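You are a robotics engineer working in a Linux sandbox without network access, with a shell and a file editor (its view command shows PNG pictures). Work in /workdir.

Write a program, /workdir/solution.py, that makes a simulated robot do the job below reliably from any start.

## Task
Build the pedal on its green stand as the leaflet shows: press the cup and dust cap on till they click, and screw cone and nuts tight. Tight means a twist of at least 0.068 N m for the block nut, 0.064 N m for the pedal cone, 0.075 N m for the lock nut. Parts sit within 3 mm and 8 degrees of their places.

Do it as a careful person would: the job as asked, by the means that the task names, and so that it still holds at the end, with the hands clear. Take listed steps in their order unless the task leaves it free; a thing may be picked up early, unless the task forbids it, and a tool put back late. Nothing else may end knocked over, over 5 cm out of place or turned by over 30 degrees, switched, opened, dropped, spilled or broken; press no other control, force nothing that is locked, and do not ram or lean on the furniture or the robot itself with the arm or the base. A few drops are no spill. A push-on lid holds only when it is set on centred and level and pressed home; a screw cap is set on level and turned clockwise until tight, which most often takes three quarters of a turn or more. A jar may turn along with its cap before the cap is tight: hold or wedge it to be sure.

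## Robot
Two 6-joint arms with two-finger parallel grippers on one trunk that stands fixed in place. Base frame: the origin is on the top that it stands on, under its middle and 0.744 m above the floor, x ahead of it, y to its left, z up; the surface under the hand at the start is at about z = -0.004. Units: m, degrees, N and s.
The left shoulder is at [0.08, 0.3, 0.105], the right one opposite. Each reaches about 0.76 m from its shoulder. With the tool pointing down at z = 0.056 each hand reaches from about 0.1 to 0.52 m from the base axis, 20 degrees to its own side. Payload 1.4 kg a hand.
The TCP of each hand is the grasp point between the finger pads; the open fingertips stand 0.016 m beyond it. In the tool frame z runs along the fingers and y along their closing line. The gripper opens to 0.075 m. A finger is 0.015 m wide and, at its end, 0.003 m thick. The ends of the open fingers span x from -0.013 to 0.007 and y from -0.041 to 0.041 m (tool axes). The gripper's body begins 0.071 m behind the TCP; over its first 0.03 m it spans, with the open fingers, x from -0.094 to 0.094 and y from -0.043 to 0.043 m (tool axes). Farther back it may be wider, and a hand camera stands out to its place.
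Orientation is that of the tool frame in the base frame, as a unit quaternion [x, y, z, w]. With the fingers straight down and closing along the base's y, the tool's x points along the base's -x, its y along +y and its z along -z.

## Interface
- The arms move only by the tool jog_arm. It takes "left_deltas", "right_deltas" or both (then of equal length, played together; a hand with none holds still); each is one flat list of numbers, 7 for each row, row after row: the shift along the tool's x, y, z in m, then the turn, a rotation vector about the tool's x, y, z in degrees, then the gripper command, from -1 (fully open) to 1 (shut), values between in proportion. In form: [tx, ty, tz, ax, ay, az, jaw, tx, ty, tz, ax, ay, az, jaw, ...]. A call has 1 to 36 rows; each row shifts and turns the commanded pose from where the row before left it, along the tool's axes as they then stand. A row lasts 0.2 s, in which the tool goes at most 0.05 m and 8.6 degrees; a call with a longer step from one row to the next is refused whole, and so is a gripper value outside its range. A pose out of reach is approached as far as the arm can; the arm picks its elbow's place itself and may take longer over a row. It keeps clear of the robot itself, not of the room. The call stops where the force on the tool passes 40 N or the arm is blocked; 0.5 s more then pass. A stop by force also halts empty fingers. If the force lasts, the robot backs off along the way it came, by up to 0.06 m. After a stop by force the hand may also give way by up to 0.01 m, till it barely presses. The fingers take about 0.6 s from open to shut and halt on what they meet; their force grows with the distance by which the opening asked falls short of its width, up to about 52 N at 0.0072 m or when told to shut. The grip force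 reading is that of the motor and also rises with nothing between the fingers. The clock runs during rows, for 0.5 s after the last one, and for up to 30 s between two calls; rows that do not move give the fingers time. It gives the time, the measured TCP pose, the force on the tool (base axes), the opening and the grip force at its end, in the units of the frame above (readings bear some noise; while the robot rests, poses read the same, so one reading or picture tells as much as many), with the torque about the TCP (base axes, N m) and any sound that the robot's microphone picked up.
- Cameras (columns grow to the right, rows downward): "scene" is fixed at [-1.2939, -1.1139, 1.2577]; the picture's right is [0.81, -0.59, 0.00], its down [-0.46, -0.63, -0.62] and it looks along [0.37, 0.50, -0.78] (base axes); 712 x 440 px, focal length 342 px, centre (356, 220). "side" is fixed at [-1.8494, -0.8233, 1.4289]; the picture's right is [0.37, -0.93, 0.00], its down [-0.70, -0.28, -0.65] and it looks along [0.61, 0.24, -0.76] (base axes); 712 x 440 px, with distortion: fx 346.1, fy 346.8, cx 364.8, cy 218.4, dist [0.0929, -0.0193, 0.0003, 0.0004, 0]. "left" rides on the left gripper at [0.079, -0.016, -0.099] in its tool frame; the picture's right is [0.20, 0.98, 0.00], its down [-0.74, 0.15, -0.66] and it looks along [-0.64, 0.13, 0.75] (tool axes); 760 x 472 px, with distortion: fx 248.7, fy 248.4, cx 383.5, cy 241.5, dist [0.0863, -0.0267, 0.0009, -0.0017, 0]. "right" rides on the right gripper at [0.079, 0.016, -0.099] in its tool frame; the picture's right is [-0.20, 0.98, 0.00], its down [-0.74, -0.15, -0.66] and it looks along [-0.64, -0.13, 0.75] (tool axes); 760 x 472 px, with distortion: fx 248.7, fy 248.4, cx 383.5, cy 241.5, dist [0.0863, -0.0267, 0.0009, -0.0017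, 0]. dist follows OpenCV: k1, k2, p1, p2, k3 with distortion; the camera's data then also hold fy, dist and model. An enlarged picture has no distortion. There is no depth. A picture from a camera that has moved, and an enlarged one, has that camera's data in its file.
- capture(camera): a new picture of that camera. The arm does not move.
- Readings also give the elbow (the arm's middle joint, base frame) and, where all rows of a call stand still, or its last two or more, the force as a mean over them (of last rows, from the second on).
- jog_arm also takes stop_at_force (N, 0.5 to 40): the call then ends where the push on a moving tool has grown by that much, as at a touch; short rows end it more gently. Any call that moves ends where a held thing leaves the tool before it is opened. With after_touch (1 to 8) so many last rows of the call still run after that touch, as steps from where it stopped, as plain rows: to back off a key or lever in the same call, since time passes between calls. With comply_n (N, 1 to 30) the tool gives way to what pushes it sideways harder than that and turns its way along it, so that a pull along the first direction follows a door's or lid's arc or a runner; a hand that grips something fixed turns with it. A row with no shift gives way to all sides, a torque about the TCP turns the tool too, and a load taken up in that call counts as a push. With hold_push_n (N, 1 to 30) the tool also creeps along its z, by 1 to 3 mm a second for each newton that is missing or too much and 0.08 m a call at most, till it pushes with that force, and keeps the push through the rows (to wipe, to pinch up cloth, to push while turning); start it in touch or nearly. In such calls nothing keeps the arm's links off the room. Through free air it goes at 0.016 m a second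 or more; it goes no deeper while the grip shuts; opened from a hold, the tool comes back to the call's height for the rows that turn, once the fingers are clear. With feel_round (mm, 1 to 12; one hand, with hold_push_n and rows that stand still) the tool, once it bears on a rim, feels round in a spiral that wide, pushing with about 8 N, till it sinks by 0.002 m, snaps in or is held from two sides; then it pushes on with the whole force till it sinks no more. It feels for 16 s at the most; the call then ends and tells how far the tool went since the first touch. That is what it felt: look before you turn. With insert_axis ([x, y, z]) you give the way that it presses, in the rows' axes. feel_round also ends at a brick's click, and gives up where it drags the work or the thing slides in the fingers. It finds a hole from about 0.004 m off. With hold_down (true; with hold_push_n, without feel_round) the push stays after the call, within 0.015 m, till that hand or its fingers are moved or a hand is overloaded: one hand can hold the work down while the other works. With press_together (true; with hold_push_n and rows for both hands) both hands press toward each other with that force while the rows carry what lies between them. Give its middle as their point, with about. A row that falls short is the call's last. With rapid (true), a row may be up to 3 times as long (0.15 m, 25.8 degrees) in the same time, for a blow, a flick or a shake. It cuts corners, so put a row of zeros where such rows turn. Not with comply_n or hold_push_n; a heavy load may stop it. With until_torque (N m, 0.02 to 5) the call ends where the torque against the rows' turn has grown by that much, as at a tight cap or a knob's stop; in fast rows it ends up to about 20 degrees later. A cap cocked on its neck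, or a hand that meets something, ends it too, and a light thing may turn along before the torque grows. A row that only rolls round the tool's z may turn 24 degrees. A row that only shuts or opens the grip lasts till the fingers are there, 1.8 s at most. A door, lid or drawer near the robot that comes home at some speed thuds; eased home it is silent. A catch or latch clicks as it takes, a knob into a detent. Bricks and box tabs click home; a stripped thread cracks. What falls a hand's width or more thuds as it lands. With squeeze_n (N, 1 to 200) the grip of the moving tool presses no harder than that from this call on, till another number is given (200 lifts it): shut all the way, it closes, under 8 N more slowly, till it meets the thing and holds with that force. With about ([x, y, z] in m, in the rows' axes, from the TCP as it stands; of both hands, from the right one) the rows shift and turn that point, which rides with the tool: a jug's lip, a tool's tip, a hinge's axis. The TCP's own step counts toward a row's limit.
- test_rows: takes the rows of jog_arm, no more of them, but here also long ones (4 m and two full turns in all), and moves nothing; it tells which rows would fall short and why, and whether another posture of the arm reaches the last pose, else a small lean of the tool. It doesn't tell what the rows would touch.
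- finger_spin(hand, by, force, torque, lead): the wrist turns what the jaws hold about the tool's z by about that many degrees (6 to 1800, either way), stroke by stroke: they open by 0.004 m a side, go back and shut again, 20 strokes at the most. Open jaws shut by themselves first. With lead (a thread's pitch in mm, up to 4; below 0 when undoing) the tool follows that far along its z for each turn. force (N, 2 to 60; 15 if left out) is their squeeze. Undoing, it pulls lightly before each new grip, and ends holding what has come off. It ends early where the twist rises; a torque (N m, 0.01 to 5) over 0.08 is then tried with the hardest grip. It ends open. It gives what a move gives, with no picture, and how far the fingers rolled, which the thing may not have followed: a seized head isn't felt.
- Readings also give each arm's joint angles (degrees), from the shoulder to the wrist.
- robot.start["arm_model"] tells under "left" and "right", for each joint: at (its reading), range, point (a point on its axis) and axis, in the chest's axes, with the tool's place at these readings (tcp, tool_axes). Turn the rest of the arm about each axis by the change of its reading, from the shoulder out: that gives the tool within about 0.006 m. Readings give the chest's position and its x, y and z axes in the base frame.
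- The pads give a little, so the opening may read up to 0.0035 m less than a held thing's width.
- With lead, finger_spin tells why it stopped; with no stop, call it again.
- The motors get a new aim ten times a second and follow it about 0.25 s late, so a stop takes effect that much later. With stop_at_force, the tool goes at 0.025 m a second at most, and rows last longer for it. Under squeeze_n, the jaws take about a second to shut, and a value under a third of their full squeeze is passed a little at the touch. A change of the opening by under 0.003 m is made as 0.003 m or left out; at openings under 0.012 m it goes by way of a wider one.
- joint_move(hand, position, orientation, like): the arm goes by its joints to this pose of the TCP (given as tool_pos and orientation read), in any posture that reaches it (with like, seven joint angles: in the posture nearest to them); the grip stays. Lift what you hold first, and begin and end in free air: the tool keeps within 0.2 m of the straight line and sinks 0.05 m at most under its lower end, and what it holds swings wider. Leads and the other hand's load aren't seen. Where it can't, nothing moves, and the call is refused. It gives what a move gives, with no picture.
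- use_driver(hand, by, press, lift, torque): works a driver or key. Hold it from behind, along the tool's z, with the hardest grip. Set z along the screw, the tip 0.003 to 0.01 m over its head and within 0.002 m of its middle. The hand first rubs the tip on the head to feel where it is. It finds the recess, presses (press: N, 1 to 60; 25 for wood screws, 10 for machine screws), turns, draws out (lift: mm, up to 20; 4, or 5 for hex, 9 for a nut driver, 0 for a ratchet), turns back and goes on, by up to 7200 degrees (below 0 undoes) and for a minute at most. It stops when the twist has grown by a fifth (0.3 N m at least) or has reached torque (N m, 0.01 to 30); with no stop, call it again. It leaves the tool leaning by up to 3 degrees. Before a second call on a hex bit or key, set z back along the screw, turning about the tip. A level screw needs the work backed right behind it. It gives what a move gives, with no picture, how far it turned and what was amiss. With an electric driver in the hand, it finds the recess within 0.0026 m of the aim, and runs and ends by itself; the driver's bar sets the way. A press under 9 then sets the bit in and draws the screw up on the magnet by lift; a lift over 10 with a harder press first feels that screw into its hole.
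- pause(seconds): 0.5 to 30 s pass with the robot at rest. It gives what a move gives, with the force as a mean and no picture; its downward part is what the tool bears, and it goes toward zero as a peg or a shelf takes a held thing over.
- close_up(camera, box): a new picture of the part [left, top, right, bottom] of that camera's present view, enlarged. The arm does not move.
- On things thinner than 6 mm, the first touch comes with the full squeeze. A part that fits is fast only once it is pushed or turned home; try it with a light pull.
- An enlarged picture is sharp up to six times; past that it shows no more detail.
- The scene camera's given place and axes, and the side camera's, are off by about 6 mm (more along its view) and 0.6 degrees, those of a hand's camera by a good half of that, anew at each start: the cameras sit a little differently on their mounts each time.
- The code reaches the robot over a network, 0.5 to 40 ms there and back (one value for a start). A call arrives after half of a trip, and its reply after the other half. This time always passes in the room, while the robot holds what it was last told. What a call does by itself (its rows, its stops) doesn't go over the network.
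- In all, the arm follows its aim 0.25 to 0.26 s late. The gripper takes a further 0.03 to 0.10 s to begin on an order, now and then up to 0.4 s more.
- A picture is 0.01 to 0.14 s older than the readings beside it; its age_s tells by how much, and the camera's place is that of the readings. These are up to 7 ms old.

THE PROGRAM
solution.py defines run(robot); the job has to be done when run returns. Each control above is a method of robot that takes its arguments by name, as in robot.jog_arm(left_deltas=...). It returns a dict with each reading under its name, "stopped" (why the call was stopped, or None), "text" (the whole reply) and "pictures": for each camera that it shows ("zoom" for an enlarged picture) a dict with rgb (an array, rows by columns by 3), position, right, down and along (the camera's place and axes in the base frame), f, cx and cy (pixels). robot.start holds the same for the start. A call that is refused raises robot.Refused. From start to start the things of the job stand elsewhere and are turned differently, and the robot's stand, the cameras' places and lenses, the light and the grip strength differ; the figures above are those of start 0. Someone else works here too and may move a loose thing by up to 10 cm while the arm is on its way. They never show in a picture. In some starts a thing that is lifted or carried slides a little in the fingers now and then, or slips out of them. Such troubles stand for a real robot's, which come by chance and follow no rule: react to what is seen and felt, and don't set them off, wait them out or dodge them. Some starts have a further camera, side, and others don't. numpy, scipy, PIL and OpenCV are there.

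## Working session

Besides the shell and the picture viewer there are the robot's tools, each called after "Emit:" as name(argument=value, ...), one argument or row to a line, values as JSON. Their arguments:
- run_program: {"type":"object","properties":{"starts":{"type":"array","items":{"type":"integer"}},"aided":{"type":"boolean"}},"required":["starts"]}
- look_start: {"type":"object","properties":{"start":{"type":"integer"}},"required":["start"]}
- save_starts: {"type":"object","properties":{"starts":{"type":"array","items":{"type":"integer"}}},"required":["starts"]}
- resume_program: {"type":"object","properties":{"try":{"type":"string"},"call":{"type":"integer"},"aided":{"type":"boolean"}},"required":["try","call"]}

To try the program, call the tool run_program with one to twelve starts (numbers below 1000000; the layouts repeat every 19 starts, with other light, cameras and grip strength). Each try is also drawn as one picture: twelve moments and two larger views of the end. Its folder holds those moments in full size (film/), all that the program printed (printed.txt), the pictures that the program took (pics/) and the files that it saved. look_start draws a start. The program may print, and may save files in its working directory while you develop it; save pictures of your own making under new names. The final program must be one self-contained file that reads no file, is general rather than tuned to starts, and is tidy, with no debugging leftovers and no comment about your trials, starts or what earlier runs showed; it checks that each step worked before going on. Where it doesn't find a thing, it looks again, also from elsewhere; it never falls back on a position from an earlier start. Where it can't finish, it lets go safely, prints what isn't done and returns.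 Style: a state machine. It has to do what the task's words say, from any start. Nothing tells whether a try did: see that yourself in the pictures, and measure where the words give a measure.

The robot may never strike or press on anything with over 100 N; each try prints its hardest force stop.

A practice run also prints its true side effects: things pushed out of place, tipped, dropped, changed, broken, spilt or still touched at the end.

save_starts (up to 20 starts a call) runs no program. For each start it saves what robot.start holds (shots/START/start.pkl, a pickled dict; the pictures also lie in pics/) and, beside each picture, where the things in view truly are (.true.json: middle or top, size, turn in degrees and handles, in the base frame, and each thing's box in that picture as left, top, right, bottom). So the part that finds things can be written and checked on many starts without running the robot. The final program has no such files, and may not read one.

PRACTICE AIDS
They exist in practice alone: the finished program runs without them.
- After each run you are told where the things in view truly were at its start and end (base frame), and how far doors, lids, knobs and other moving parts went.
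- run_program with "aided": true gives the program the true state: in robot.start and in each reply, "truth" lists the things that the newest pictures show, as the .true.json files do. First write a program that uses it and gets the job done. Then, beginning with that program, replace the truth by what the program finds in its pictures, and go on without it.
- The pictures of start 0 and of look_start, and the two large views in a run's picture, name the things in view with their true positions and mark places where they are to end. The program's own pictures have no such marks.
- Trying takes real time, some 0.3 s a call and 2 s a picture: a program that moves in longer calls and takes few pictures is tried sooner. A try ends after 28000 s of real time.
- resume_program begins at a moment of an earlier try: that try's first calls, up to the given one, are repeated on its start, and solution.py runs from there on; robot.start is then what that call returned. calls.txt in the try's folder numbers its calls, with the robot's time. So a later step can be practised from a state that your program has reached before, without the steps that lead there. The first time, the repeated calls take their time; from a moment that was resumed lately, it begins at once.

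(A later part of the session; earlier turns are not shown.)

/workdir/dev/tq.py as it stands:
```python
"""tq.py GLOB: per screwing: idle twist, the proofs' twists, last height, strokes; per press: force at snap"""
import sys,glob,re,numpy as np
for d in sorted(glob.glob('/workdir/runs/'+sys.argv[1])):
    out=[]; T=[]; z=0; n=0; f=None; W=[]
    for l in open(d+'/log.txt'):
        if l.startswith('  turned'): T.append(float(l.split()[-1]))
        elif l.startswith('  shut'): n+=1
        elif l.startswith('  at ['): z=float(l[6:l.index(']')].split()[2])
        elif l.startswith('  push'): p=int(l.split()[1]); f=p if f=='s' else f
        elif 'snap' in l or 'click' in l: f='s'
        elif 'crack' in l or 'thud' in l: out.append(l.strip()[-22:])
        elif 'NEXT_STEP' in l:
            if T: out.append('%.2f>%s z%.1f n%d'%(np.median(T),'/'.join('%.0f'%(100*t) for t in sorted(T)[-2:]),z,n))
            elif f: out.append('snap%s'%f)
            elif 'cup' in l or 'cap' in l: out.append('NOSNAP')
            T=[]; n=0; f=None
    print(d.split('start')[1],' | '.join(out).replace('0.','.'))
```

Emit:
run_program(
  starts=[205,206,208,209,210,211,212,213,214,215,216,217],
)

```text
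start 205: the program ran to its end; ended at 3037 s after 2207 calls; force stops 0; side effects: none; picture: runs/033_start205/film.png
truly, at the start (base frame, m): chrome barrel middle [0.415, 0.18, 0.05], turned -125.0 degrees; tread block middle [0.454, 0.154, 0.05], turned 72.0 degrees; tread block middle [0.333, 0.37, 0.038], turned 73.0 degrees; end plate middle [0.357, 0.263, 0.021], turned -125.0 degrees; block nut middle [0.43, 0.323, 0.02], turned -125.0 degrees; block nut middle [0.389, 0.351, 0.02], turned -125.0 degrees; pedal cup middle [0.427, 0.042, 0.005], turned 40.0 degrees; dust cap middle [0.262, -0.205, 0.011], turned 68.0 degrees; pedal stand middle [0.308, 0.115, 0.093], turned -125.0 degrees; rubber-block footpedal board middle [0.308, 0.115, 0.011], turned -125.0 degrees; leaflet middle [0.507, -0.062, 0.131], turned -129.0 degrees; green work shorts middle [0.626, 0.522, 0.032], its own corners (two of the hem, then the upper outer ends) [[0.661, 0.553, 0.0], [0.55, 0.621, 0.0], [0.49, 0.535, 0.004], [0.597, 0.429, 0.001]], the middle of its top edge [0.552, 0.549, 0.0], 18% lying open; saddle top middle [0.311, 0.119, -0.202], turned -125.0 degrees; reflector bracket middle [0.234, 0.24, -0.257], turned 145.0 degrees
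truly, at the end (base frame, m): chrome barrel middle [0.308, 0.114, 0.106], turned -136.0 degrees; tread block middle [0.323, 0.136, 0.106], turned 55.0 degrees; tread block middle [0.292, 0.093, 0.106], turned 54.0 degrees; end plate middle [0.308, 0.115, 0.148], turned -125.0 degrees; block nut middle [0.323, 0.136, 0.152], turned 64.0 degrees; block nut middle [0.293, 0.093, 0.152], turned 121.0 degrees; pedal cup middle [0.308, 0.114, 0.151], turned 40.0 degrees; dust cap middle [0.308, 0.114, 0.166], turned 160.0 degrees; pedal stand middle [0.308, 0.114, 0.093], turned -125.0 degrees; rubber-block footpedal board middle [0.308, 0.115, 0.011], turned -125.0 degrees; leaflet middle [0.507, -0.062, 0.131], turned -129.0 degrees
The barrel is in place.
The tread block is in place.
The tread block is in place.
The end plate is in place.
The block nut is in place.
The block nut is in place.
The cup is in place.
The ball cage is in place.
The cone is in place.
The washer is in place.
The lock nut is in place.
PICK: the dust cap is not where it was
PICK: no arm can take the dust cap
The dust cap is in place.
The pedal is built.

start 206: the program ran to its end; ended at 2888 s after 2016 calls; force stops 0; side effects: none; picture: runs/033_start206/film.png
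truly, at the start (base frame, m): chrome barrel middle [0.439, 0.12, 0.044], turned -101.0 degrees; tread block middle [0.285, -0.039, 0.044], turned 110.0 degrees; tread block middle [0.413, 0.324, 0.032], turned -66.0 degrees; end plate middle [0.353, 0.173, 0.014], turned -101.0 degrees; ball cage middle [0.384, -0.159, 0.014], turned -101.0 degrees; block nut middle [0.395, 0.256, 0.014], turned -101.0 degrees; block nut middle [0.345, 0.266, 0.014], turned -101.0 degrees; pedal cup middle [0.438, -0.03, 0.011], turned 139.0 degrees; pedal cone middle [0.372, -0.218, 0.014], turned -101.0 degrees; dust cap middle [0.253, -0.273, 0.005], turned 123.0 degrees; leaflet middle [0.596, -0.128, 0.125], turned -94.0 degrees; green work shorts middle [0.493, 0.519, 0.026], its own corners (two of the hem, then the upper outer ends) [[0.512, 0.561, -0.007], [0.383, 0.578, -0.007], [0.364, 0.475, -0.002], [0.504, 0.421, -0.006]], the middle of its top edge [0.415, 0.513, -0.007], 18% lying open; pedal stand middle [0.368, 0.017, 0.087], turned -101.0 degrees; rubber-block footpedal board middle [0.368, 0.017, 0.005], turned -101.0 degrees
truly, at the end (base frame, m): chrome barrel middle [0.368, 0.017, 0.1], turned -103.0 degrees; tread block middle [0.373, 0.042, 0.1], turned 163.0 degrees; tread block middle [0.363, -0.009, 0.1], turned 169.0 degrees; end plate middle [0.368, 0.017, 0.141], turned -102.0 degrees; block nut middle [0.373, 0.042, 0.146], turned 120.0 degrees; block nut middle [0.363, -0.009, 0.146], turned 144.0 degrees; pedal cup middle [0.368, 0.017, 0.144], turned 124.0 degrees; dust cap middle [0.368, 0.017, 0.159], turned -145.0 degrees; pedal stand middle [0.368, 0.017, 0.087], turned -102.0 degrees; rubber-block footpedal board middle [0.368, 0.017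, 0.005], turned -101.0 degrees; leaflet middle [0.596, -0.128, 0.125], turned -94.0 degrees
The barrel is in place.
The tread block is in place.
The tread block is in place.
The end plate is in place.
The block nut is in place.
The block nut is in place.
The cup is in place.
The ball cage is in place.
The cone is in place.
The washer is in place.
The lock nut is in place.
The dust cap is in place.
The pedal is built.

start 208: the program ran to its end; ended at 3547 s after 3073 calls; force stops 0; side effects: none; picture: runs/033_start208/film.png
truly, at the start (base frame, m): chrome barrel middle [0.425, 0.106, 0.045], turned -98.0 degrees; tread block middle [0.272, 0.01, 0.045], turned 15.0 degrees; tread block middle [0.384, 0.322, 0.033], turned -137.0 degrees; end plate middle [0.336, 0.155, 0.015], turned -98.0 degrees; ball cage middle [0.383, -0.176, 0.015], turned -98.0 degrees; block nut middle [0.374, 0.24, 0.014], turned -98.0 degrees; block nut middle [0.325, 0.248, 0.014], turned -98.0 degrees; pedal cup middle [0.432, -0.06, 0.012], turned -96.0 degrees; pedal cone middle [0.375, -0.235, 0.015], turned -98.0 degrees; dust cap middle [0.331, -0.225, 0.018], turned 51.0 degrees; green work shorts middle [0.46, 0.507, 0.026], its own corners (two of the hem, then the upper outer ends) [[0.477, 0.55, -0.006], [0.347, 0.561, -0.006], [0.333, 0.457, -0.002], [0.476, 0.41, -0.005]], the middle of its top edge [0.382, 0.498, -0.006], 18% lying open; pedal stand middle [0.359, 0.0, 0.087], turned -98.0 degrees; rubber-block footpedal board middle [0.359, 0.0, 0.006], turned -98.0 degrees; leaflet middle [0.621, -0.013, 0.125], turned -108.0 degrees
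truly, at the end (base frame, m): chrome barrel middle [0.359, -0.001, 0.101], turned -106.0 degrees; tread block middle [0.355, -0.027, 0.101], turned 81.0 degrees; tread block middle [0.363, 0.025, 0.101], turned 77.0 degrees; end plate middle [0.359, 0.0, 0.142], turned -99.0 degrees; block nut middle [0.363, 0.025, 0.147], turned 136.0 degrees; block nut middle [0.355, -0.026, 0.147], turned -174.0 degrees; pedal cup middle [0.359, -0.001, 0.145], turned -80.0 degrees; dust cap middle [0.359, -0.001, 0.16], turned 63.0 degrees; pedal stand middle [0.359, -0.001, 0.087], turned -99.0 degrees; green work shorts middle [0.46, 0.507, 0.026], its own corners (two of the hem, then the upper outer ends) [[0.477, 0.55, -0.006], [0.347, 0.561, -0.006], [0.333, 0.457, -0.002], [0.476, 0.41, -0.005]], the middle of its top edge [0.382, 0.498, -0.006], 18% lying open; rubber-block footpedal board middle [0.359, 0.0, 0.006], turned -98.0 degrees
The barrel is in place.
The tread block is in place.
The tread block is in place.
The end plate is in place.
The block nut is in place.
The block nut is in place.
The cup is in place.
The ball cage is in place.
The cone is in place.
The washer is in place.
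The lock nut is in place.
The dust cap is in place.
The pedal is built.

start 209: the program ran to its end; ended at 851 s after 595 calls; force stops 0; side effects: rp plate is still touched; picture: runs/033_start209/film.png
truly, at the start (base frame, m): chrome barrel middle [0.477, 0.16, 0.045], turned -131.0 degrees; tread block middle [0.503, 0.237, 0.045], turned -54.0 degrees; tread block middle [0.622, 0.206, 0.033], turned -144.0 degrees; end plate middle [0.429, 0.249, 0.015], turned -131.0 degrees; ball cage middle [0.29, -0.055, 0.015], turned -131.0 degrees; block nut middle [0.507, 0.3, 0.014], turned -131.0 degrees; block nut middle [0.469, 0.333, 0.014], turned -131.0 degrees; pedal cup middle [0.409, 0.052, 0.011], turned -1.0 degrees; pedal cone middle [0.25, -0.1, 0.014], turned -131.0 degrees; dust cap middle [0.212, -0.184, 0.005], turned -3.0 degrees; pedal stand middle [0.364, 0.106, 0.087], turned -131.0 degrees; rubber-block footpedal board middle [0.364, 0.106, 0.005], turned -131.0 degrees; leaflet middle [0.522, -0.121, 0.125], turned -130.0 degrees; green work shorts middle [0.723, 0.478, 0.026], its own corners (two of the hem, then the upper outer ends) [[0.761, 0.506, -0.006], [0.657, 0.584, -0.006], [0.589, 0.505, -0.002], [0.684, 0.388, -0.005]], the middle of its top edge [0.653, 0.513, -0.006], 18% lying open; nose spring middle [0.188, -0.179, -0.263], turned -131.0 degrees
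truly, at the end (base frame, m): chrome barrel middle [0.364, 0.106, 0.101], turned -149.0 degrees; tread block middle [0.381, 0.126, 0.101], turned -42.0 degrees; tread block middle [0.347, 0.086, 0.101], turned -131.0 degrees; end plate middle [0.244, -0.239, 0.3], turned 24.0 degrees; ball cage middle [0.29, -0.055, 0.015], turned -131.0 degrees; copper washer middle [0.262, 0.05, 0.015], turned -131.0 degrees; block nut middle [0.507, 0.3, 0.014], turned -131.0 degrees; block nut middle [0.469, 0.333, 0.014], turned -131.0 degrees; pedal cup middle [0.409, 0.052, 0.011], turned -1.0 degrees; pedal cone middle [0.25, -0.1, 0.014], turned -131.0 degrees; lock nut middle [0.222, 0.004, 0.014], turned -131.0 degrees; dust cap middle [0.212, -0.184, 0.005], turned -3.0 degrees; pedal stand middle [0.364, 0.106, 0.087], turned -131.0 degrees; rubber-block footpedal board middle [0.364, 0.106, 0.005], turned -131.0 degrees; leaflet middle [0.522, -0.121, 0.125], turned -130.0 degrees
The barrel is in place.
The tread block is in place.
The tread block is in place.
PUT_ON: the right arm cannot reach
REGRIP: the end plate cannot be regripped
REGRIP: the end plate cannot be regripped
REGRIP: the end plate cannot be regripped
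REGRIP: the end plate cannot be regripped
REGRIP: the end plate cannot be regripped
REGRIP: the end plate cannot be regripped
REGRIP: the end plate cannot be regripped
Not done: end plate, block nut, block nut, cup, ball cage, cone, washer, lock nut, dust cap

start 210: the program ran to its end; ended at 2974 s after 2063 calls; force stops 0; side effects: none; picture: runs/033_start210/film.png
truly, at the start (base frame, m): chrome barrel middle [0.378, 0.21, 0.044], turned -87.0 degrees; tread block middle [0.25, 0.024, 0.044], turned -172.0 degrees; tread block middle [0.24, 0.406, 0.032], turned -109.0 degrees; end plate middle [0.282, 0.24, 0.015], turned -87.0 degrees; ball cage middle [0.393, -0.075, 0.014], turned -87.0 degrees; block nut middle [0.302, 0.331, 0.014], turned -87.0 degrees; pedal cup middle [0.437, 0.084, 0.011], turned 33.0 degrees; pedal cone middle [0.396, -0.135, 0.014], turned -87.0 degrees; dust cap middle [0.334, -0.238, 0.005], turned 87.0 degrees; pedal stand middle [0.334, 0.093, 0.087], turned -87.0 degrees; rubber-block footpedal board middle [0.334, 0.093, 0.005], turned -87.0 degrees; leaflet middle [0.596, 0.111, 0.125], turned -80.0 degrees; green work shorts middle [0.334, 0.61, 0.026], its own corners (two of the hem, then the upper outer ends) [[0.342, 0.655, -0.006], [0.213, 0.64, -0.006], [0.219, 0.536, -0.002], [0.369, 0.518, -0.005]], the middle of its top edge [0.26, 0.585, -0.006], 18% lying open
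truly, at the end (base frame, m): chrome barrel middle [0.334, 0.092, 0.1], turned -91.0 degrees; tread block middle [0.334, 0.118, 0.1], turned -178.0 degrees; tread block middle [0.336, 0.066, 0.1], turned 92.0 degrees; end plate middle [0.334, 0.093, 0.142], turned -88.0 degrees; block nut middle [0.333, 0.119, 0.146], turned 74.0 degrees; block nut middle [0.335, 0.067, 0.146], turned 83.0 degrees; pedal cup middle [0.334, 0.093, 0.145], turned 62.0 degrees; dust cap middle [0.334, 0.093, 0.16], turned 130.0 degrees; pedal stand middle [0.334, 0.093, 0.087], turned -88.0 degrees; rubber-block footpedal board middle [0.334, 0.093, 0.005], turned -87.0 degrees; leaflet middle [0.596, 0.111, 0.125], turned -80.0 degrees
The barrel is in place.
The tread block is in place.
The tread block is in place.
The end plate is in place.
The block nut is in place.
The block nut is in place.
The cup is in place.
PICK: the fingers missed the ball cage
The ball cage is in place.
The cone is in place.
The washer is in place.
The lock nut is in place.
The dust cap is in place.
The pedal is built.

start 211: the program ran to its end; ended at 2898 s after 2125 calls; force stops 0; side effects: none; picture: runs/033_start211/film.png
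truly, at the start (base frame, m): chrome barrel middle [0.444, 0.179, 0.045], turned -129.0 degrees; tread block middle [0.271, 0.16, 0.045], turned 14.0 degrees; tread block middle [0.548, 0.23, 0.045], turned 169.0 degrees; end plate middle [0.392, 0.265, 0.015], turned -129.0 degrees; ball cage middle [0.267, -0.044, 0.015], turned -129.0 degrees; block nut middle [0.467, 0.32, 0.014], turned -129.0 degrees; block nut middle [0.428, 0.351, 0.014], turned -129.0 degrees; pedal cup middle [0.34, 0.012, 0.012], turned -109.0 degrees; dust cap middle [0.065, -0.055, 0.006], turned -95.0 degrees; pedal stand middle [0.333, 0.12, 0.087], turned -129.0 degrees; rubber-block footpedal board middle [0.333, 0.12, 0.006], turned -129.0 degrees; leaflet middle [0.54, -0.08, 0.125], turned -125.0 degrees; green work shorts middle [0.675, 0.508, 0.026], its own corners (two of the hem, then the upper outer ends) [[0.712, 0.537, -0.006], [0.605, 0.61, -0.006], [0.54, 0.528, -0.002], [0.64, 0.416, -0.005]], the middle of its top edge [0.603, 0.539, -0.006], 18% lying open; sprung saddle board middle [0.318, 0.132, -0.281], turned -129.0 degrees
truly, at the end (base frame, m): chrome barrel middle [0.333, 0.12, 0.101], turned -144.0 degrees; tread block middle [0.349, 0.141, 0.101], turned 51.0 degrees; tread block middle [0.317, 0.1, 0.101], turned 140.0 degrees; end plate middle [0.333, 0.121, 0.142], turned -129.0 degrees; ball cage middle [0.333, 0.121, 0.147], turned -108.0 degrees; copper washer middle [0.332, 0.121, 0.16], turned -115.0 degrees; block nut middle [0.317, 0.1, 0.147], turned 142.0 degrees; block nut middle [0.349, 0.141, 0.147], turned 168.0 degrees; pedal cup middle [0.333, 0.12, 0.145], turned -140.0 degrees; pedal cone middle [0.333, 0.12, 0.154], turned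 -68.0 degrees; lock nut middle [0.333, 0.12, 0.165], turned -69.0 degrees; dust cap middle [0.333, 0.12, 0.16], turned 159.0 degrees; pedal stand middle [0.333, 0.12, 0.087], turned -129.0 degrees; rubber-block footpedal board middle [0.333, 0.12, 0.006], turned -129.0 degrees; leaflet middle [0.54, -0.08, 0.125], turned -125.0 degrees
The barrel is in place.
The tread block is in place.
The tread block is in place.
The end plate is in place.
The block nut is in place.
The block nut is in place.
The cup is in place.
The ball cage is in place.
The cone is in place.
The washer is in place.
The lock nut is in place.
The dust cap is in place.
The pedal is built.

start 212: the program ran to its end; ended at 2982 s after 2025 calls; force stops 0; side effects: none; picture: runs/033_start212/film.png
truly, at the start (base frame, m): chrome barrel middle [0.38, 0.237, 0.042], turned -84.0 degrees; tread block middle [0.397, 0.283, 0.042], turned -32.0 degrees; tread block middle [0.239, 0.413, 0.03], turned 178.0 degrees; ball cage middle [0.409, -0.046, 0.012], turned -84.0 degrees; block nut middle [0.297, 0.355, 0.012], turned -84.0 degrees; pedal cup middle [0.435, 0.062, 0.009], turned 106.0 degrees; pedal cone middle [0.415, -0.106, 0.012], turned -84.0 degrees; dust cap middle [0.529, -0.087, 0.003], turned 173.0 degrees; pedal stand middle [0.342, 0.118, 0.085], turned -84.0 degrees; rubber-block footpedal board middle [0.342, 0.118, 0.003], turned -84.0 degrees; leaflet middle [0.632, 0.047, 0.123], turned -87.0 degrees; green work shorts middle [0.315, 0.634, 0.024], its own corners (two of the hem, then the upper outer ends) [[0.32, 0.68, -0.008], [0.192, 0.658, -0.008], [0.204, 0.555, -0.004], [0.354, 0.544, -0.007]], the middle of its top edge [0.242, 0.606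, -0.008], 18% lying open
truly, at the end (base frame, m): chrome barrel middle [0.342, 0.118, 0.098], turned -99.0 degrees; tread block middle [0.339, 0.144, 0.098], turned -83.0 degrees; tread block middle [0.345, 0.092, 0.098], turned 5.0 degrees; end plate middle [0.342, 0.118, 0.14], turned -84.0 degrees; block nut middle [0.34, 0.144, 0.144], turned 148.0 degrees; block nut middle [0.344, 0.092, 0.144], turned 63.0 degrees; pedal cup middle [0.342, 0.118, 0.143], turned 155.0 degrees; dust cap middle [0.342, 0.118, 0.158], turned 80.0 degrees; pedal stand middle [0.342, 0.118, 0.085], turned -85.0 degrees; rubber-block footpedal board middle [0.342, 0.118, 0.003], turned -84.0 degrees
The barrel is in place.
The tread block is in place.
The tread block is in place.
The end plate is in place.
The block nut is in place.
The block nut is in place.
The cup is in place.
The ball cage is in place.
The cone is in place.
The washer is in place.
The lock nut is in place.
The dust cap is in place.
The pedal is built.

start 213: the program ran to its end; ended at 2820 s after 2025 calls; force stops 0; side effects: none; picture: runs/033_start213/film.png
truly, at the start (base frame, m): chrome barrel middle [0.353, 0.174, 0.044], turned -98.0 degrees; tread block middle [0.186, 0.045, 0.044], turned -156.0 degrees; tread block middle [0.378, 0.329, 0.044], turned 38.0 degrees; end plate middle [0.264, 0.222, 0.015], turned -98.0 degrees; block nut middle [0.302, 0.307, 0.014], turned -98.0 degrees; pedal cup middle [0.369, -0.04, 0.011], turned -167.0 degrees; pedal cone middle [0.304, -0.168, 0.014], turned -98.0 degrees; dust cap middle [0.235, -0.227, 0.005], turned 177.0 degrees; leaflet middle [0.574, 0.111, 0.125], turned -104.0 degrees; pedal stand middle [0.287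, 0.067, 0.087], turned -98.0 degrees; rubber-block footpedal board middle [0.287, 0.067, 0.005], turned -98.0 degrees; green work shorts middle [0.386, 0.574, 0.026], its own corners (two of the hem, then the upper outer ends) [[0.403, 0.618, -0.006], [0.274, 0.628, -0.006], [0.26, 0.524, -0.002], [0.403, 0.478, -0.006]], the middle of its top edge [0.309, 0.565, -0.006], 18% lying open
truly, at the end (base frame, m): chrome barrel middle [0.287, 0.067, 0.1], turned -97.0 degrees; tread block middle [0.284, 0.041, 0.1], turned 172.0 degrees; tread block middle [0.291, 0.093, 0.1], turned -102.0 degrees; end plate middle [0.287, 0.067, 0.141], turned -99.0 degrees; ball cage middle [0.287, 0.067, 0.147], turned -86.0 degrees; copper washer middle [0.287, 0.068, 0.16], turned -71.0 degrees; block nut middle [0.291, 0.093, 0.146], turned 136.0 degrees; block nut middle [0.284, 0.042, 0.146], turned 130.0 degrees; pedal cup middle [0.287, 0.067, 0.145], turned 157.0 degrees; pedal cone middle [0.287, 0.067, 0.154], turned -69.0 degrees; lock nut middle [0.287, 0.067, 0.164], turned -84.0 degrees; dust cap middle [0.287, 0.067, 0.159], turned -150.0 degrees; pedal stand middle [0.287, 0.067, 0.087], turned -98.0 degrees; rubber-block footpedal board middle [0.288, 0.067, 0.005], turned -98.0 degrees; leaflet middle [0.574, 0.111, 0.125], turned -104.0 degrees
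The barrel is in place.
The tread block is in place.
The tread block is in place.
The end plate is in place.
The block nut is in place.
The block nut is in place.
The cup is in place.
The ball cage is in place.
The cone is in place.
The washer is in place.
The lock nut is in place.
The dust cap is in place.
The pedal is built.

start 214: the program ran to its end; ended at 3055 s after 2271 calls; force stops 0; side effects: none; picture: runs/033_start214/film.png
truly, at the start (base frame, m): chrome barrel middle [0.47, 0.156, 0.045], turned -125.0 degrees; tread block middle [0.518, 0.156, 0.045], turned 11.0 degrees; tread block middle [0.602, 0.317, 0.033], turned -49.0 degrees; end plate middle [0.412, 0.239, 0.015], turned -125.0 degrees; ball cage middle [0.305, -0.077, 0.015], turned -125.0 degrees; block nut middle [0.485, 0.298, 0.014], turned -125.0 degrees; block nut middle [0.444, 0.327, 0.014], turned -125.0 degrees; pedal cup middle [0.473, 0.06, 0.012], turned 65.0 degrees; pedal cone middle [0.27, -0.125, 0.015], turned -125.0 degrees; dust cap middle [0.192, -0.123, 0.018], turned 140.0 degrees; pedal stand middle [0.362, 0.091, 0.087], turned -125.0 degrees; rubber-block footpedal board middle [0.362, 0.091, 0.006], turned -125.0 degrees; leaflet middle [0.546, -0.129, 0.125], turned -124.0 degrees; green work shorts middle [0.682, 0.497, 0.026], its own corners (two of the hem, then the upper outer ends) [[0.717, 0.528, -0.006], [0.607, 0.596, -0.006], [0.547, 0.51, -0.002], [0.653, 0.403, -0.005]], the middle of its top edge [0.609, 0.524, -0.006], 18% lying open
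truly, at the end (base frame, m): chrome barrel middle [0.362, 0.092, 0.101], turned -129.0 degrees; tread block middle [0.347, 0.07, 0.101], turned 54.0 degrees; tread block middle [0.377, 0.112, 0.101], turned -129.0 degrees; end plate middle [0.363, 0.092, 0.142], turned -126.0 degrees; block nut middle [0.377, 0.112, 0.147], turned 167.0 degrees; block nut middle [0.347, 0.07, 0.147], turned 144.0 degrees; pedal cup middle [0.362, 0.091, 0.145], turned 51.0 degrees; dust cap middle [0.362, 0.091, 0.16], turned -178.0 degrees; pedal stand middle [0.362, 0.091, 0.087], turned -126.0 degrees; rubber-block footpedal board middle [0.362, 0.091, 0.006], turned -125.0 degrees; leaflet middle [0.546, -0.129, 0.125], turned -124.0 degrees
The barrel is in place.
The tread block is in place.
The tread block is in place.
The end plate is in place.
The block nut is in place.
The block nut is in place.
The cup is in place.
The ball cage is in place.
The cone is in place.
The washer is in place.
The lock nut is in place.
The dust cap is in place.
The pedal is built.

start 215: the program ran to its end; ended at 3136 s after 2146 calls; force stops 0; side effects: none; picture: runs/033_start215/film.png
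truly, at the start (base frame, m): chrome barrel middle [0.431, 0.17, 0.042], turned -95.0 degrees; tread block middle [0.362, 0.144, 0.042], turned -4.0 degrees; tread block middle [0.223, 0.311, 0.004], turned -94.0 degrees; end plate middle [0.339, 0.213, 0.012], turned -95.0 degrees; ball cage middle [0.408, -0.114, 0.012], turned -95.0 degrees; block nut middle [0.371, 0.3, 0.012], turned -95.0 degrees; block nut middle [0.322, 0.304, 0.012], turned -95.0 degrees; pedal cup middle [0.456, -0.037, 0.009], turned 5.0 degrees; pedal cone middle [0.403, -0.174, 0.012], turned -95.0 degrees; dust cap middle [0.335, -0.215, 0.015], turned 175.0 degrees; pedal stand middle [0.372, 0.06, 0.085], turned -95.0 degrees; rubber-block footpedal board middle [0.372, 0.06, 0.003], turned -95.0 degrees; green work shorts middle [0.439, 0.572, 0.024], its own corners (two of the hem, then the upper outer ends) [[0.453, 0.617, -0.008], [0.324, 0.618, -0.008], [0.316, 0.514, -0.004], [0.462, 0.477, -0.008]], the middle of its top edge [0.362, 0.558, -0.008], 18% lying open; leaflet middle [0.635, -0.035, 0.123], turned -90.0 degrees
truly, at the end (base frame, m): chrome barrel middle [0.372, 0.059, 0.098], turned -99.0 degrees; tread block middle [0.375, 0.085, 0.098], turned -95.0 degrees; tread block middle [0.371, 0.033, 0.098], turned 175.0 degrees; end plate middle [0.372, 0.059, 0.139], turned -95.0 degrees; block nut middle [0.37, 0.033, 0.144], turned -160.0 degrees; block nut middle [0.375, 0.085, 0.144], turned -162.0 degrees; pedal cup middle [0.373, 0.059, 0.142], turned -36.0 degrees; dust cap middle [0.373, 0.059, 0.157], turned -158.0 degrees; pedal stand middle [0.373, 0.059, 0.085], turned -95.0 degrees; rubber-block footpedal board middle [0.373, 0.059, 0.003],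 turned -95.0 degrees
The barrel is in place.
The tread block is in place.
The tread block is in place.
The end plate is in place.
The block nut is in place.
The block nut is in place.
The cup is in place.
The ball cage is in place.
The cone is in place.
The washer is in place.
The lock nut is in place.
The dust cap is in place.
The pedal is built.

start 216: the program ran to its end; ended at 3685 s after 2573 calls; force stops 0; side effects: none; picture: runs/033_start216/film.png
truly, at the start (base frame, m): chrome barrel middle [0.426, 0.172, 0.042], turned -122.0 degrees; tread block middle [0.261, 0.186, 0.042], turned 52.0 degrees; tread block middle [0.524, 0.282, 0.042], turned 127.0 degrees; end plate middle [0.363, 0.252, 0.012], turned -122.0 degrees; ball cage middle [0.277, -0.071, 0.012], turned -122.0 degrees; block nut middle [0.431, 0.315, 0.012], turned -122.0 degrees; block nut middle [0.389, 0.341, 0.012], turned -122.0 degrees; pedal cup middle [0.361, -0.009, 0.009], turned -24.0 degrees; pedal cone middle [0.245, -0.122, 0.012], turned -122.0 degrees; dust cap middle [0.064, -0.152, 0.003], turned -72.0 degrees; pedal stand middle [0.323, 0.1, 0.085], turned -122.0 degrees; rubber-block footpedal board middle [0.323, 0.1, 0.003], turned -122.0 degrees; green work shorts middle [0.615, 0.527, 0.024], its own corners (two of the hem, then the upper outer ends) [[0.647, 0.56, -0.008], [0.533, 0.62, -0.009], [0.479, 0.531, -0.004], [0.592, 0.431, -0.008]], the middle of its top edge [0.54, 0.549, -0.008], 18% lying open; leaflet middle [0.531, -0.046, 0.123], turned -119.0 degrees
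truly, at the end (base frame, m): chrome barrel middle [0.323, 0.101, 0.098], turned -122.0 degrees; tread block middle [0.309, 0.078, 0.098], turned 58.0 degrees; tread block middle [0.336, 0.123, 0.098], turned 57.0 degrees; end plate middle [0.322, 0.1, 0.139], turned -123.0 degrees; ball cage middle [0.323, 0.101, 0.145], turned -103.0 degrees; copper washer middle [0.322, 0.101, 0.157], turned -109.0 degrees; block nut middle [0.309, 0.079, 0.144], turned 101.0 degrees; block nut middle [0.337, 0.123, 0.144], turned -9.0 degrees; pedal cup middle [0.323, 0.101, 0.142], turned 12.0 degrees; pedal cone middle [0.323, 0.101, 0.152], turned -75.0 degrees; lock nut middle [0.323, 0.101, 0.162], turned -61.0 degrees; dust cap middle [0.323, 0.101, 0.157], turned -112.0 degrees; pedal stand middle [0.323, 0.101, 0.085], turned -122.0 degrees; rubber-block footpedal board middle [0.323, 0.1, 0.003], turned -122.0 degrees; leaflet middle [0.531, -0.046, 0.123], turned -119.0 degrees
The barrel is in place.
The tread block is in place.
The tread block is in place.
The end plate is in place.
FIX: the left arm was stopped: stopped in row 3 (left hand): the held thing left the tool; the commanded pose is now the measured one
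FIX: the left arm was stopped: stopped in row 4 (left hand): the held thing left the tool; the commanded pose is now the measured one
FIX: the left arm was stopped: stopped in row 4 (left hand): the held thing left the tool; the commanded pose is now the measured one
The block nut is in place.
FIX: the left arm was stopped: stopped in row 4 (left hand): the held thing left the tool; the commanded pose is now the measured one
The block nut is in place.
The cup is in place.
The ball cage is in place.
The cone is in place.
The washer is in place.
The lock nut is in place.
The dust cap is in place.
The pedal is built.

start 217: the program ran to its end; ended at 3998 s after 2920 calls; force stops 0; side effects: none; picture: runs/033_start217/film.png
truly, at the start (base frame, m): chrome barrel middle [0.592, 0.045, 0.05], turned -168.0 degrees; tread block middle [0.649, 0.104, 0.05], turned -156.0 degrees; tread block middle [0.778, 0.184, 0.01], turned 86.0 degrees; end plate middle [0.606, 0.145, 0.021], turned -168.0 degrees; copper washer middle [0.353, 0.085, 0.02], turned -168.0 degrees; block nut middle [0.689, 0.189, 0.02], turned -168.0 degrees; pedal cup middle [0.372, -0.003, 0.021], turned -168.0 degrees; dust cap middle [0.182, -0.046, 0.011], turned -107.0 degrees; pedal stand middle [0.469, 0.069, 0.093], turned -168.0 degrees; rubber-block footpedal board middle [0.469, 0.069, 0.011], turned -168.0 degrees; leaflet middle [0.572, -0.158, 0.131], turned -169.0 degrees
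truly, at the end (base frame, m): chrome barrel middle [0.469, 0.069, 0.106], turned 163.0 degrees; tread block middle [0.495, 0.073, 0.106], turned -79.0 degrees; tread block middle [0.444, 0.064, 0.106], turned 13.0 degrees; end plate middle [0.47, 0.069, 0.148], turned -169.0 degrees; block nut middle [0.444, 0.064, 0.152], turned 91.0 degrees; block nut middle [0.495, 0.074, 0.152], turned 156.0 degrees; pedal cup middle [0.47, 0.069, 0.151], turned -166.0 degrees; dust cap middle [0.47, 0.069, 0.165], turned -68.0 degrees; pedal stand middle [0.47, 0.069, 0.093], turned -169.0 degrees; leaflet middle [0.572, -0.158, 0.131], turned -169.0 degrees; rubber-block footpedal board middle [0.47, 0.069, 0.011], turned -168.0 degrees
The barrel is in place.
The tread block is in place.
PICK: no arm can take the tread block
PICK: the left arm has fallen short
The tread block is in place.
PICK: no arm can take the end plate
The end plate is in place.
PICK: the left arm has fallen short
FIX: the left arm has fallen short
FIX: the left arm has fallen short
The block nut is in place.
PICK: no arm can take the block nut
FIX: the left arm was stopped: stopped in row 4 (left hand): the held thing left the tool; the commanded pose is now the measured one
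The block nut is in place.
The cup is in place.
The ball cage is in place.
The cone is in place.
PUT_ON: the washer does not slide down
The washer is in place.
FIX: the fingers are not on the lock nut
The lock nut is in place.
The dust cap is in place.
The pedal is built.
```

```bash
cd /workdir/dev && python3 tq.py '033*' | cut -c1-400; ./st '033_start209'; grep -v -e patch -e test_rows -e crept ../runs/033_start209/log.txt | sed -n '/== PICK end plate/,$p' | cut -c1-220 | head -120
```

```text
205 .09>23/24 z138.9 n20 | .09>21/24 z138.5 n20 | snap28 | .10>22/24 z144.6 n20 | .11>26/27 z156.1 n20 | snap16
206 .11>23/26 z138.5 n25 | .12>23/24 z138.5 n22 | snap28 | .11>30/33 z144.6 n20 | .11>24/24 z156.3 n20 | snap24
208 .10>22/23 z138.6 n20 | .10>22/24 z138.0 n26 | snap44 | .10>29/33 z144.5 n20 | .12>27/27 z156.4 n20 | snap24
209 
210 .10>24/26 z138.5 n19 | .11>24/26 z138.6 n18 | snap28 | .11>28/29 z144.5 n20 | .11>28/28 z156.0 n20 | snap20
211 .08>28/28 z138.6 n14 | .08>26/26 z138.2 n14 | snap28 | .08>30/34 z144.3 n16 | .09>25/29 z156.2 n20 | snap16
212 .09>21/32 z138.5 n21 | .10>24/25 z137.6 n21 | snap24 | .10>23/25 z144.2 n20 | .11>26/28 z156.1 n20 | snap20
213 .09>29/29 z138.0 n17 | .08>23/25 z138.6 n16 | snap24 | .08>27/30 z144.6 n20 | .09>24/26 z155.9 n20 | snap16
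214 .10>21/22 z138.1 n19 | .10>24/25 z137.9 n16 | snap24 | .11>25/27 z144.1 n19 | .11>25/27 z155.8 n19 | snap20
215 .10>23/26 z138.4 n20 | .10>22/27 z138.6 n29 | snap20 | .10>23/33 z144.6 n19 | .11>22/27 z156.3 n19 | snap16
216 .11>25/26 z138.6 n36 | .09>23/24 z138.6 n28 | snap20 | .09>26/30 z144.4 n20 | .08>22/24 z156.2 n19 | snap24
217 .11>22/24 z138.2 n43 | .13>24/24 z139.1 n30 | snap24 | .11>32/35 z144.0 n25 | .12>29/29 z155.9 n27 | snap16
# 033_start209
barrel  set_u168 find62 pick59 put_o41 check0 [215 330s 593w 81c p77]
tread block  pick57 put_o40 check0 [294 427s 745w 98c p99]
tread block  pick40 put_o51 check0 pick48 put_o58 check0 [461 624s 1075w 132c p148]
 pick54 put_o0 regri50 put_o43 <the right arm cannot reach p168> recov5 put_o0 regri0 <Impasse(the end plate cannot be regripped p168> recov13 put_o0 regri0 <Impasse(the end plate cannot be regripped p169> recov6 put_o0 regri0 <Impasse(the end plate cannot be regripped p169> recov6 put_o0 regri0 <Impasse(the end plate cannot be regripped p169> recov21 put_o0 regri0 <Impasse(the end plate cannot be regripped p171> recov6 put_o0 regri0 <Impasse(the end plate cannot be regripped p171> recov5 put_o0 regri0 <Impasse(the end plate cannot be regripped p171> recov7 put_o0 finis11 <END p172> [595 851s 1476w 192c p172]
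[461 624s 1075w 132c p148] == PICK end plate
   part  148 left 0.90/358 [-1.  -0.   0.2]
   part  149 left 0.85/338 [2.  1.5 1.1]
   part  150 left 0.86/330 [ 0.5 -0.3  1.2]
   part  151 left 0.85/331 [0.1 0.5 0.7]
   part  152 left 0.86/331 [-0.2  0.1  0.4]
  grasp left [ 0.04 -0.19 -0.44  1.03  1.66 -0.74] width 0.0174 0.0184 15.3
   part  153 left 0.76/282 [-0.2 -0.2 -0.4]
  hold True 0.0174 [22.08 -0.09 10.69] [-0.02  0.01 -1.  ]
[492 678s 1153w 150c p154] == PUT_ON end plate
[492 678s 1153w 150c p154] == REGRIP end plate
   part  154 left 0.72/285 [-0.5 -0.  -0.6]
  hold True 0.0174 [22.57 -0.17 10.57] [-0.03  0.01 -1.  ]
   part  155 right 0.78/286 [-2.4 -1.3  0.6]
   part  156 right 0.78/253 [ 0.1 -0.2 -0.6]
   part  157 right 0.78/241 [0.  0.1 0.1]
   part  158 right 0.77/238 [0.3 0.4 0.1]
  grasp right [-0.21 -0.08 -0.31 -0.31  0.3  -0.91] width 0.0174 0.0184 14.9
   part  159 right 0.74/277 [-0.   0.  -0.1]
  hold True 0.0174 [19.55 -0.41  0.24] [-0.58  0.   -0.82]
[518 728s 1250w 165c p160] == PUT_ON end plate
   part  160 right 0.78/279 [-0.1 -0.1 -2.1]
  hold True 0.0174 [20.39 -0.29  1.64] [-0.53  0.   -0.85]
   part  162 right 0.75/279 [-0.2  0.  -0.1]
   pedal 161 left 0.71/185 [ 0.5  0.1 -0.2]
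   part  161 left 0.70/250 [ 0.4  1.6 -1.1]
   pedal 162 right 0.75/131 [ 1.6 -0.5  1.6]
  at [ -1.38  -0.2  186.89] lean [3.87 0.26] yaw -179.9 in hand [20.57 -0.21  1.24] [-0.52  0.   -0.85]
   part  164 right 0.77/279 [-0.6  0.1 -0.4]
   pedal 163 left 0.66/300 [-0.  -0.2  0.1]
   part  163 left 0.69/251 [ 0.3  0.6 -1.6]
   pedal 164 right 0.76/110 [1.3 0.  1.1]
  at [ -2.77  -0.66 173.82] lean [1.43 0.35] yaw 179.5 in hand [20.69 -0.18  1.02] [-0.52  0.   -0.85]
   part  167 right 0.76/279 [-0.8  0.1 -0.5]
   pedal 165 left 0.59/405 [ 0.  -0.3  0.3]
   part  165 left 0.66/258 [ 1.3 -1.  -4.3]
   pedal 167 right 0.38/98 [4.3 0.1 1.5]
  at [  1.39  -1.71 159.12] lean [0.24 0.04] yaw -178.6 in hand [21.23 -0.    0.31] [-0.53  0.   -0.85]
[548 771s 1333w 172c p168] SETBACK PUT_ON Setback('the right arm cannot reach')
[548 771s 1333w 172c p168] == RECOVER end plate
[552 776s 1340w 172c p168] == DECIDE end plate
[552 776s 1340w 172c p168] == PUT_ON end plate
[552 776s 1340w 172c p168] == REGRIP end plate
[552 776s 1342w 174c p168] SETBACK REGRIP Impasse('the end plate cannot be regripped')
[552 776s 1342w 174c p168] == RECOVER end plate
  sight 168 left 0.7 [-0.4  0.9 -0.2 -0.2 -0.  -0.3]
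  stand moved 0.7012893738144723 [-0.25 -0.98  0.    0.    0.    0.3 ]
[560 789s 1364w 175c p169] == DECIDE end plate
[560 789s 1364w 175c p169] == PUT_ON end plate
[560 789s 1364w 175c p169] == REGRIP end plate
[560 789s 1367w 177c p169] SETBACK REGRIP Impasse('the end plate cannot be regripped')
[560 789s 1367w 177c p169] == RECOVER end plate
[563 795s 1376w 177c p169] == DECIDE end plate
[563 795s 1376w 177c p169] == PUT_ON end plate
[563 795s 1376w 177c p169] == REGRIP end plate
[563 795s 1378w 179c p169] SETBACK REGRIP Impasse('the end plate cannot be regripped')
[563 795s 1378w 179c p169] == RECOVER end plate
[566 801s 1386w 179c p169] == DECIDE end plate
[566 801s 1386w 179c p169] == PUT_ON end plate
[566 801s 1386w 179c p169] == REGRIP end plate
[566 801s 1388w 181c p169] SETBACK REGRIP Impasse('the end plate cannot be regripped')
[566 801s 1388w 181c p169] == RECOVER end plate
  sight 169 left 0.68 [ 0.7  0.8 -0.  -0.2 -0.1 -0.5]
  stand moved 0.6804004424472346 [-1.81 -1.01  0.    0.    0.    0.48]
  sight 170 left 0.63 [-0.4 -0.6  0.1 -0.  -0.1  0. ]
  stand moved 0.6303484345385176 [ 0.43  0.67  0.    0.    0.   -0.03]
[575 822s 1424w 184c p171] == DECIDE end plate
[575 822s 1424w 184c p171] == PUT_ON end plate
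[575 822s 1424w 184c p171] == REGRIP end plate
[575 822s 1426w 186c p171] SETBACK REGRIP Impasse('the end plate cannot be regripped')
[575 822s 1426w 186c p171] == RECOVER end plate
[578 828s 1435w 186c p171] == DECIDE end plate
[578 828s 1435w 186c p171] == PUT_ON end plate
[578 828s 1435w 187c p171] == REGRIP end plate
[578 828s 1437w 189c p171] SETBACK REGRIP Impasse('the end plate cannot be regripped')
[578 828s 1437w 189c p171] == RECOVER end plate
[581 833s 1444w 189c p171] == DECIDE end plate
[581 833s 1444w 189c p171] == PUT_ON end plate
[581 833s 1444w 189c p171] == REGRIP end plate
[581 833s 1447w 191c p171] SETBACK REGRIP Impasse('the end plate cannot be regripped')
[581 833s 1447w 191c p171] == RECOVER end plate
  sight 171 left 0.63 [-1.  -0.7 -0.1  0.   0.1  0.1]
  stand moved 0.6264364645358468 [ 1.23  0.87  0.    0.    0.   -0.1 ]
[587 840s 1458w 191c p172] == DECIDE end plate
[587 840s 1458w 191c p172] == PUT_ON end plate
[587 840s 1458w 192c p172] == FINISH end plate
[595 851s 1476w 192c p172] END
```

```bash
cd /workdir/dev && ./st '033_start208' | cut -c1-300; ./st '033_start216' | cut -c1-400; ./st 033_start217 | cut -c1-400; grep -c LIFTED ../runs/033*/log.txt | tr '\n' ' '; echo; grep -c REPOST ../runs/033*/log.txt | sed 's/.*start//' | tr '\n' ' '; grep -h "thud\|crack" ../runs/033*/log.txt | cut -c1-200
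```

```text
# 033_start208
barrel  set_u200 find104 pick69 put_o63 check3 [375 439s 692w 76c p135]
tread block  pick55 put_o80 check1 [517 575s 911w 93c p184]
tread block  pick46 put_o59 check0 [611 680s 1097w 111c p211]
end plate  pick60 put_o71 check3 [762 814s 1348w 128c p262]
block nut  pick52 put_o64 check0 fix439 [1214 1369s 2667w 168c p388]
block nut  pick67 put_o56 check0 fix546 [1779 2038s 4216w 213c p539]
cup  pick56 put_o71 check3 fix!snap 56 [1969 2224s 4558w 236c p590]
ball cage  pick50 put_o41 check11 [2055 2326s 4694w 256c p613]
cone  pick43 put_o46 check0 fix380 [2411 2795s 5705w 292c p709]
washer  pick38 put_o78 check4 [2547 2915s 5923w 312c p761]
lock nut  pick67 put_o65 check1 fix343 [2931 3391s 7014w 347c p869]
dust cap  pick37 put_o57 check0 fix!snap 45 [3061 3530s 7329w 370c p906]
 finis18 <END p906> [3073 3548s 7341w 371c p906]
# 033_start216
barrel  set_u168 find117 pick54 put_o63 check0 [262 402s 659w 94c p89]
tread block  pick60 put_o58 check0 [371 520s 854w 110c p117]
tread block  pick41 put_o41 check0 [432 602s 1000w 127c p138]
end plate  pick57 put_o0 regri61 put_o135 check0 [668 855s 1474w 174c p200]
block nut  pick40 put_o33 check0 fix!left 335 <the left arm was stopped: stopped in row 3 (left hand): the held thing left p252> recov6 check0 fix!left 64 <the left arm was stopped: stopped in row 4 (left hand): the held thing left p260> recov14 check0 fix!left 117 <the left arm was stopped: stopped in row 4 (left hand): the held thing left p275> recov6 check1 fix204 [1177 1675s 3694w 238c p301]
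block nut  pick47 put_o59 check0 fix!left 323 <the left arm was stopped: stopped in row 4 (left hand): the held thing left p356> recov7 check1 fix216 [1606 2328s 5349w 292c p381]
cup  pick55 put_o60 check0 fix!snap 63 [1767 2506s 5650w 317c p422]
ball cage  pick49 put_o47 check13 [1855 2615s 5800w 339c p447]
cone  pick47 put_o43 check0 fix328 [2114 3033s 6566w 374c p502]
washer  pick34 put_o43 check0 [2181 3110s 6681w 395c p528]
lock nut  pick51 put_o32 check0 fix316 [2425 3509s 7461w 427c p578]
dust cap  pick52 put_o63 check0 fix!snap 47 [2563 3671s 7725w 450c p614]
 finis14 <END p614> [2573 3685s 7735w 451c p614]
# 033_start217
barrel  set_u175 find84 pick57 put_o61 check0 [268 377s 664w 98c p91]
tread block  pick54 put_o53 check0 [358 484s 839w 115c p113]
tread block  pick0 <Impasse(no arm can take the tread block p113> recov14 find30 pick59 <the left arm has fallen short p118> recov13 pick73 put_o0 regri63 put_o79 check0 [560 815s 1613w 403c p158]
end plate  pick0 <Impasse(no arm can take the end plate p158> recov10 find16 pick75 put_o86 check0 [713 1002s 1901w 462c p203]
block nut  pick25 <the left arm has fallen short p205> recov5 pick66 put_o45 check0 fix22 <the left arm has fallen short p232> recov!test_rows left hand would fall short: row 2 (row 2: joint 4 at it 10 check0 fix27 <the left arm has fallen short p238> recov6 check1 fix!test_rows left hand would fall short: row 8, 9, 10, 11, 12, 13, 1 455 [1183 1664s 3476w 534c p294]
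block nut  pick0 <Impasse(no arm can take the block nut p294> recov13 find11 pick54 put_o45 check0 fix!left 389 <the left arm was stopped: stopped in row 4 (left hand): the held thing left p360> recov16 check0 fix182 [1659 2374s 5200w 606c p386]
cup  pick33 put_o44 check0 fix!snap 58 [1786 2509s 5399w 627c p419]
ball cage  pick48 put_o47 check11 [1875 2615s 5558w 652c p448]
cone  pick46 put_o47 check0 fix396 [2206 3104s 6666w 699c p522]
washer  pick38 put_o63 <the washer does not slide down p564> recov6 put_o57 check0 [2372 3268s 7025w 738c p587]
lock nut  pick44 put_o38 check1 fix56 <the fingers are not on the lock nut p618> recov6 check0 fix385 [2725 3798s 8245w 789c p663]
dust cap  pick47 put_o74 check0 fix!snap 65 [2910 3984s 8646w 819c p711]
 finis14 <END p711> [2920 3998s 8655w 819c p711]
../runs/033_start205/log.txt:0 ../runs/033_start206/log.txt:0 ../runs/033_start208/log.txt:0 ../runs/033_start209/log.txt:0 ../runs/033_start210/log.txt:1 ../runs/033_start211/log.txt:0 ../runs/033_start212/log.txt:0 ../runs/033_start213/log.txt:1 ../runs/033_start214/log.txt:0 ../runs/033_start215/log.txt:0 ../runs/033_start216/log.txt:0 ../runs/033_start217/log.txt:5 
205/log.txt:1 206/log.txt:0 208/log.txt:0 209/log.txt:0 210/log.txt:0 211/log.txt:0 212/log.txt:0 213/log.txt:0 214/log.txt:3 215/log.txt:0 216/log.txt:1 217/log.txt:2 
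```

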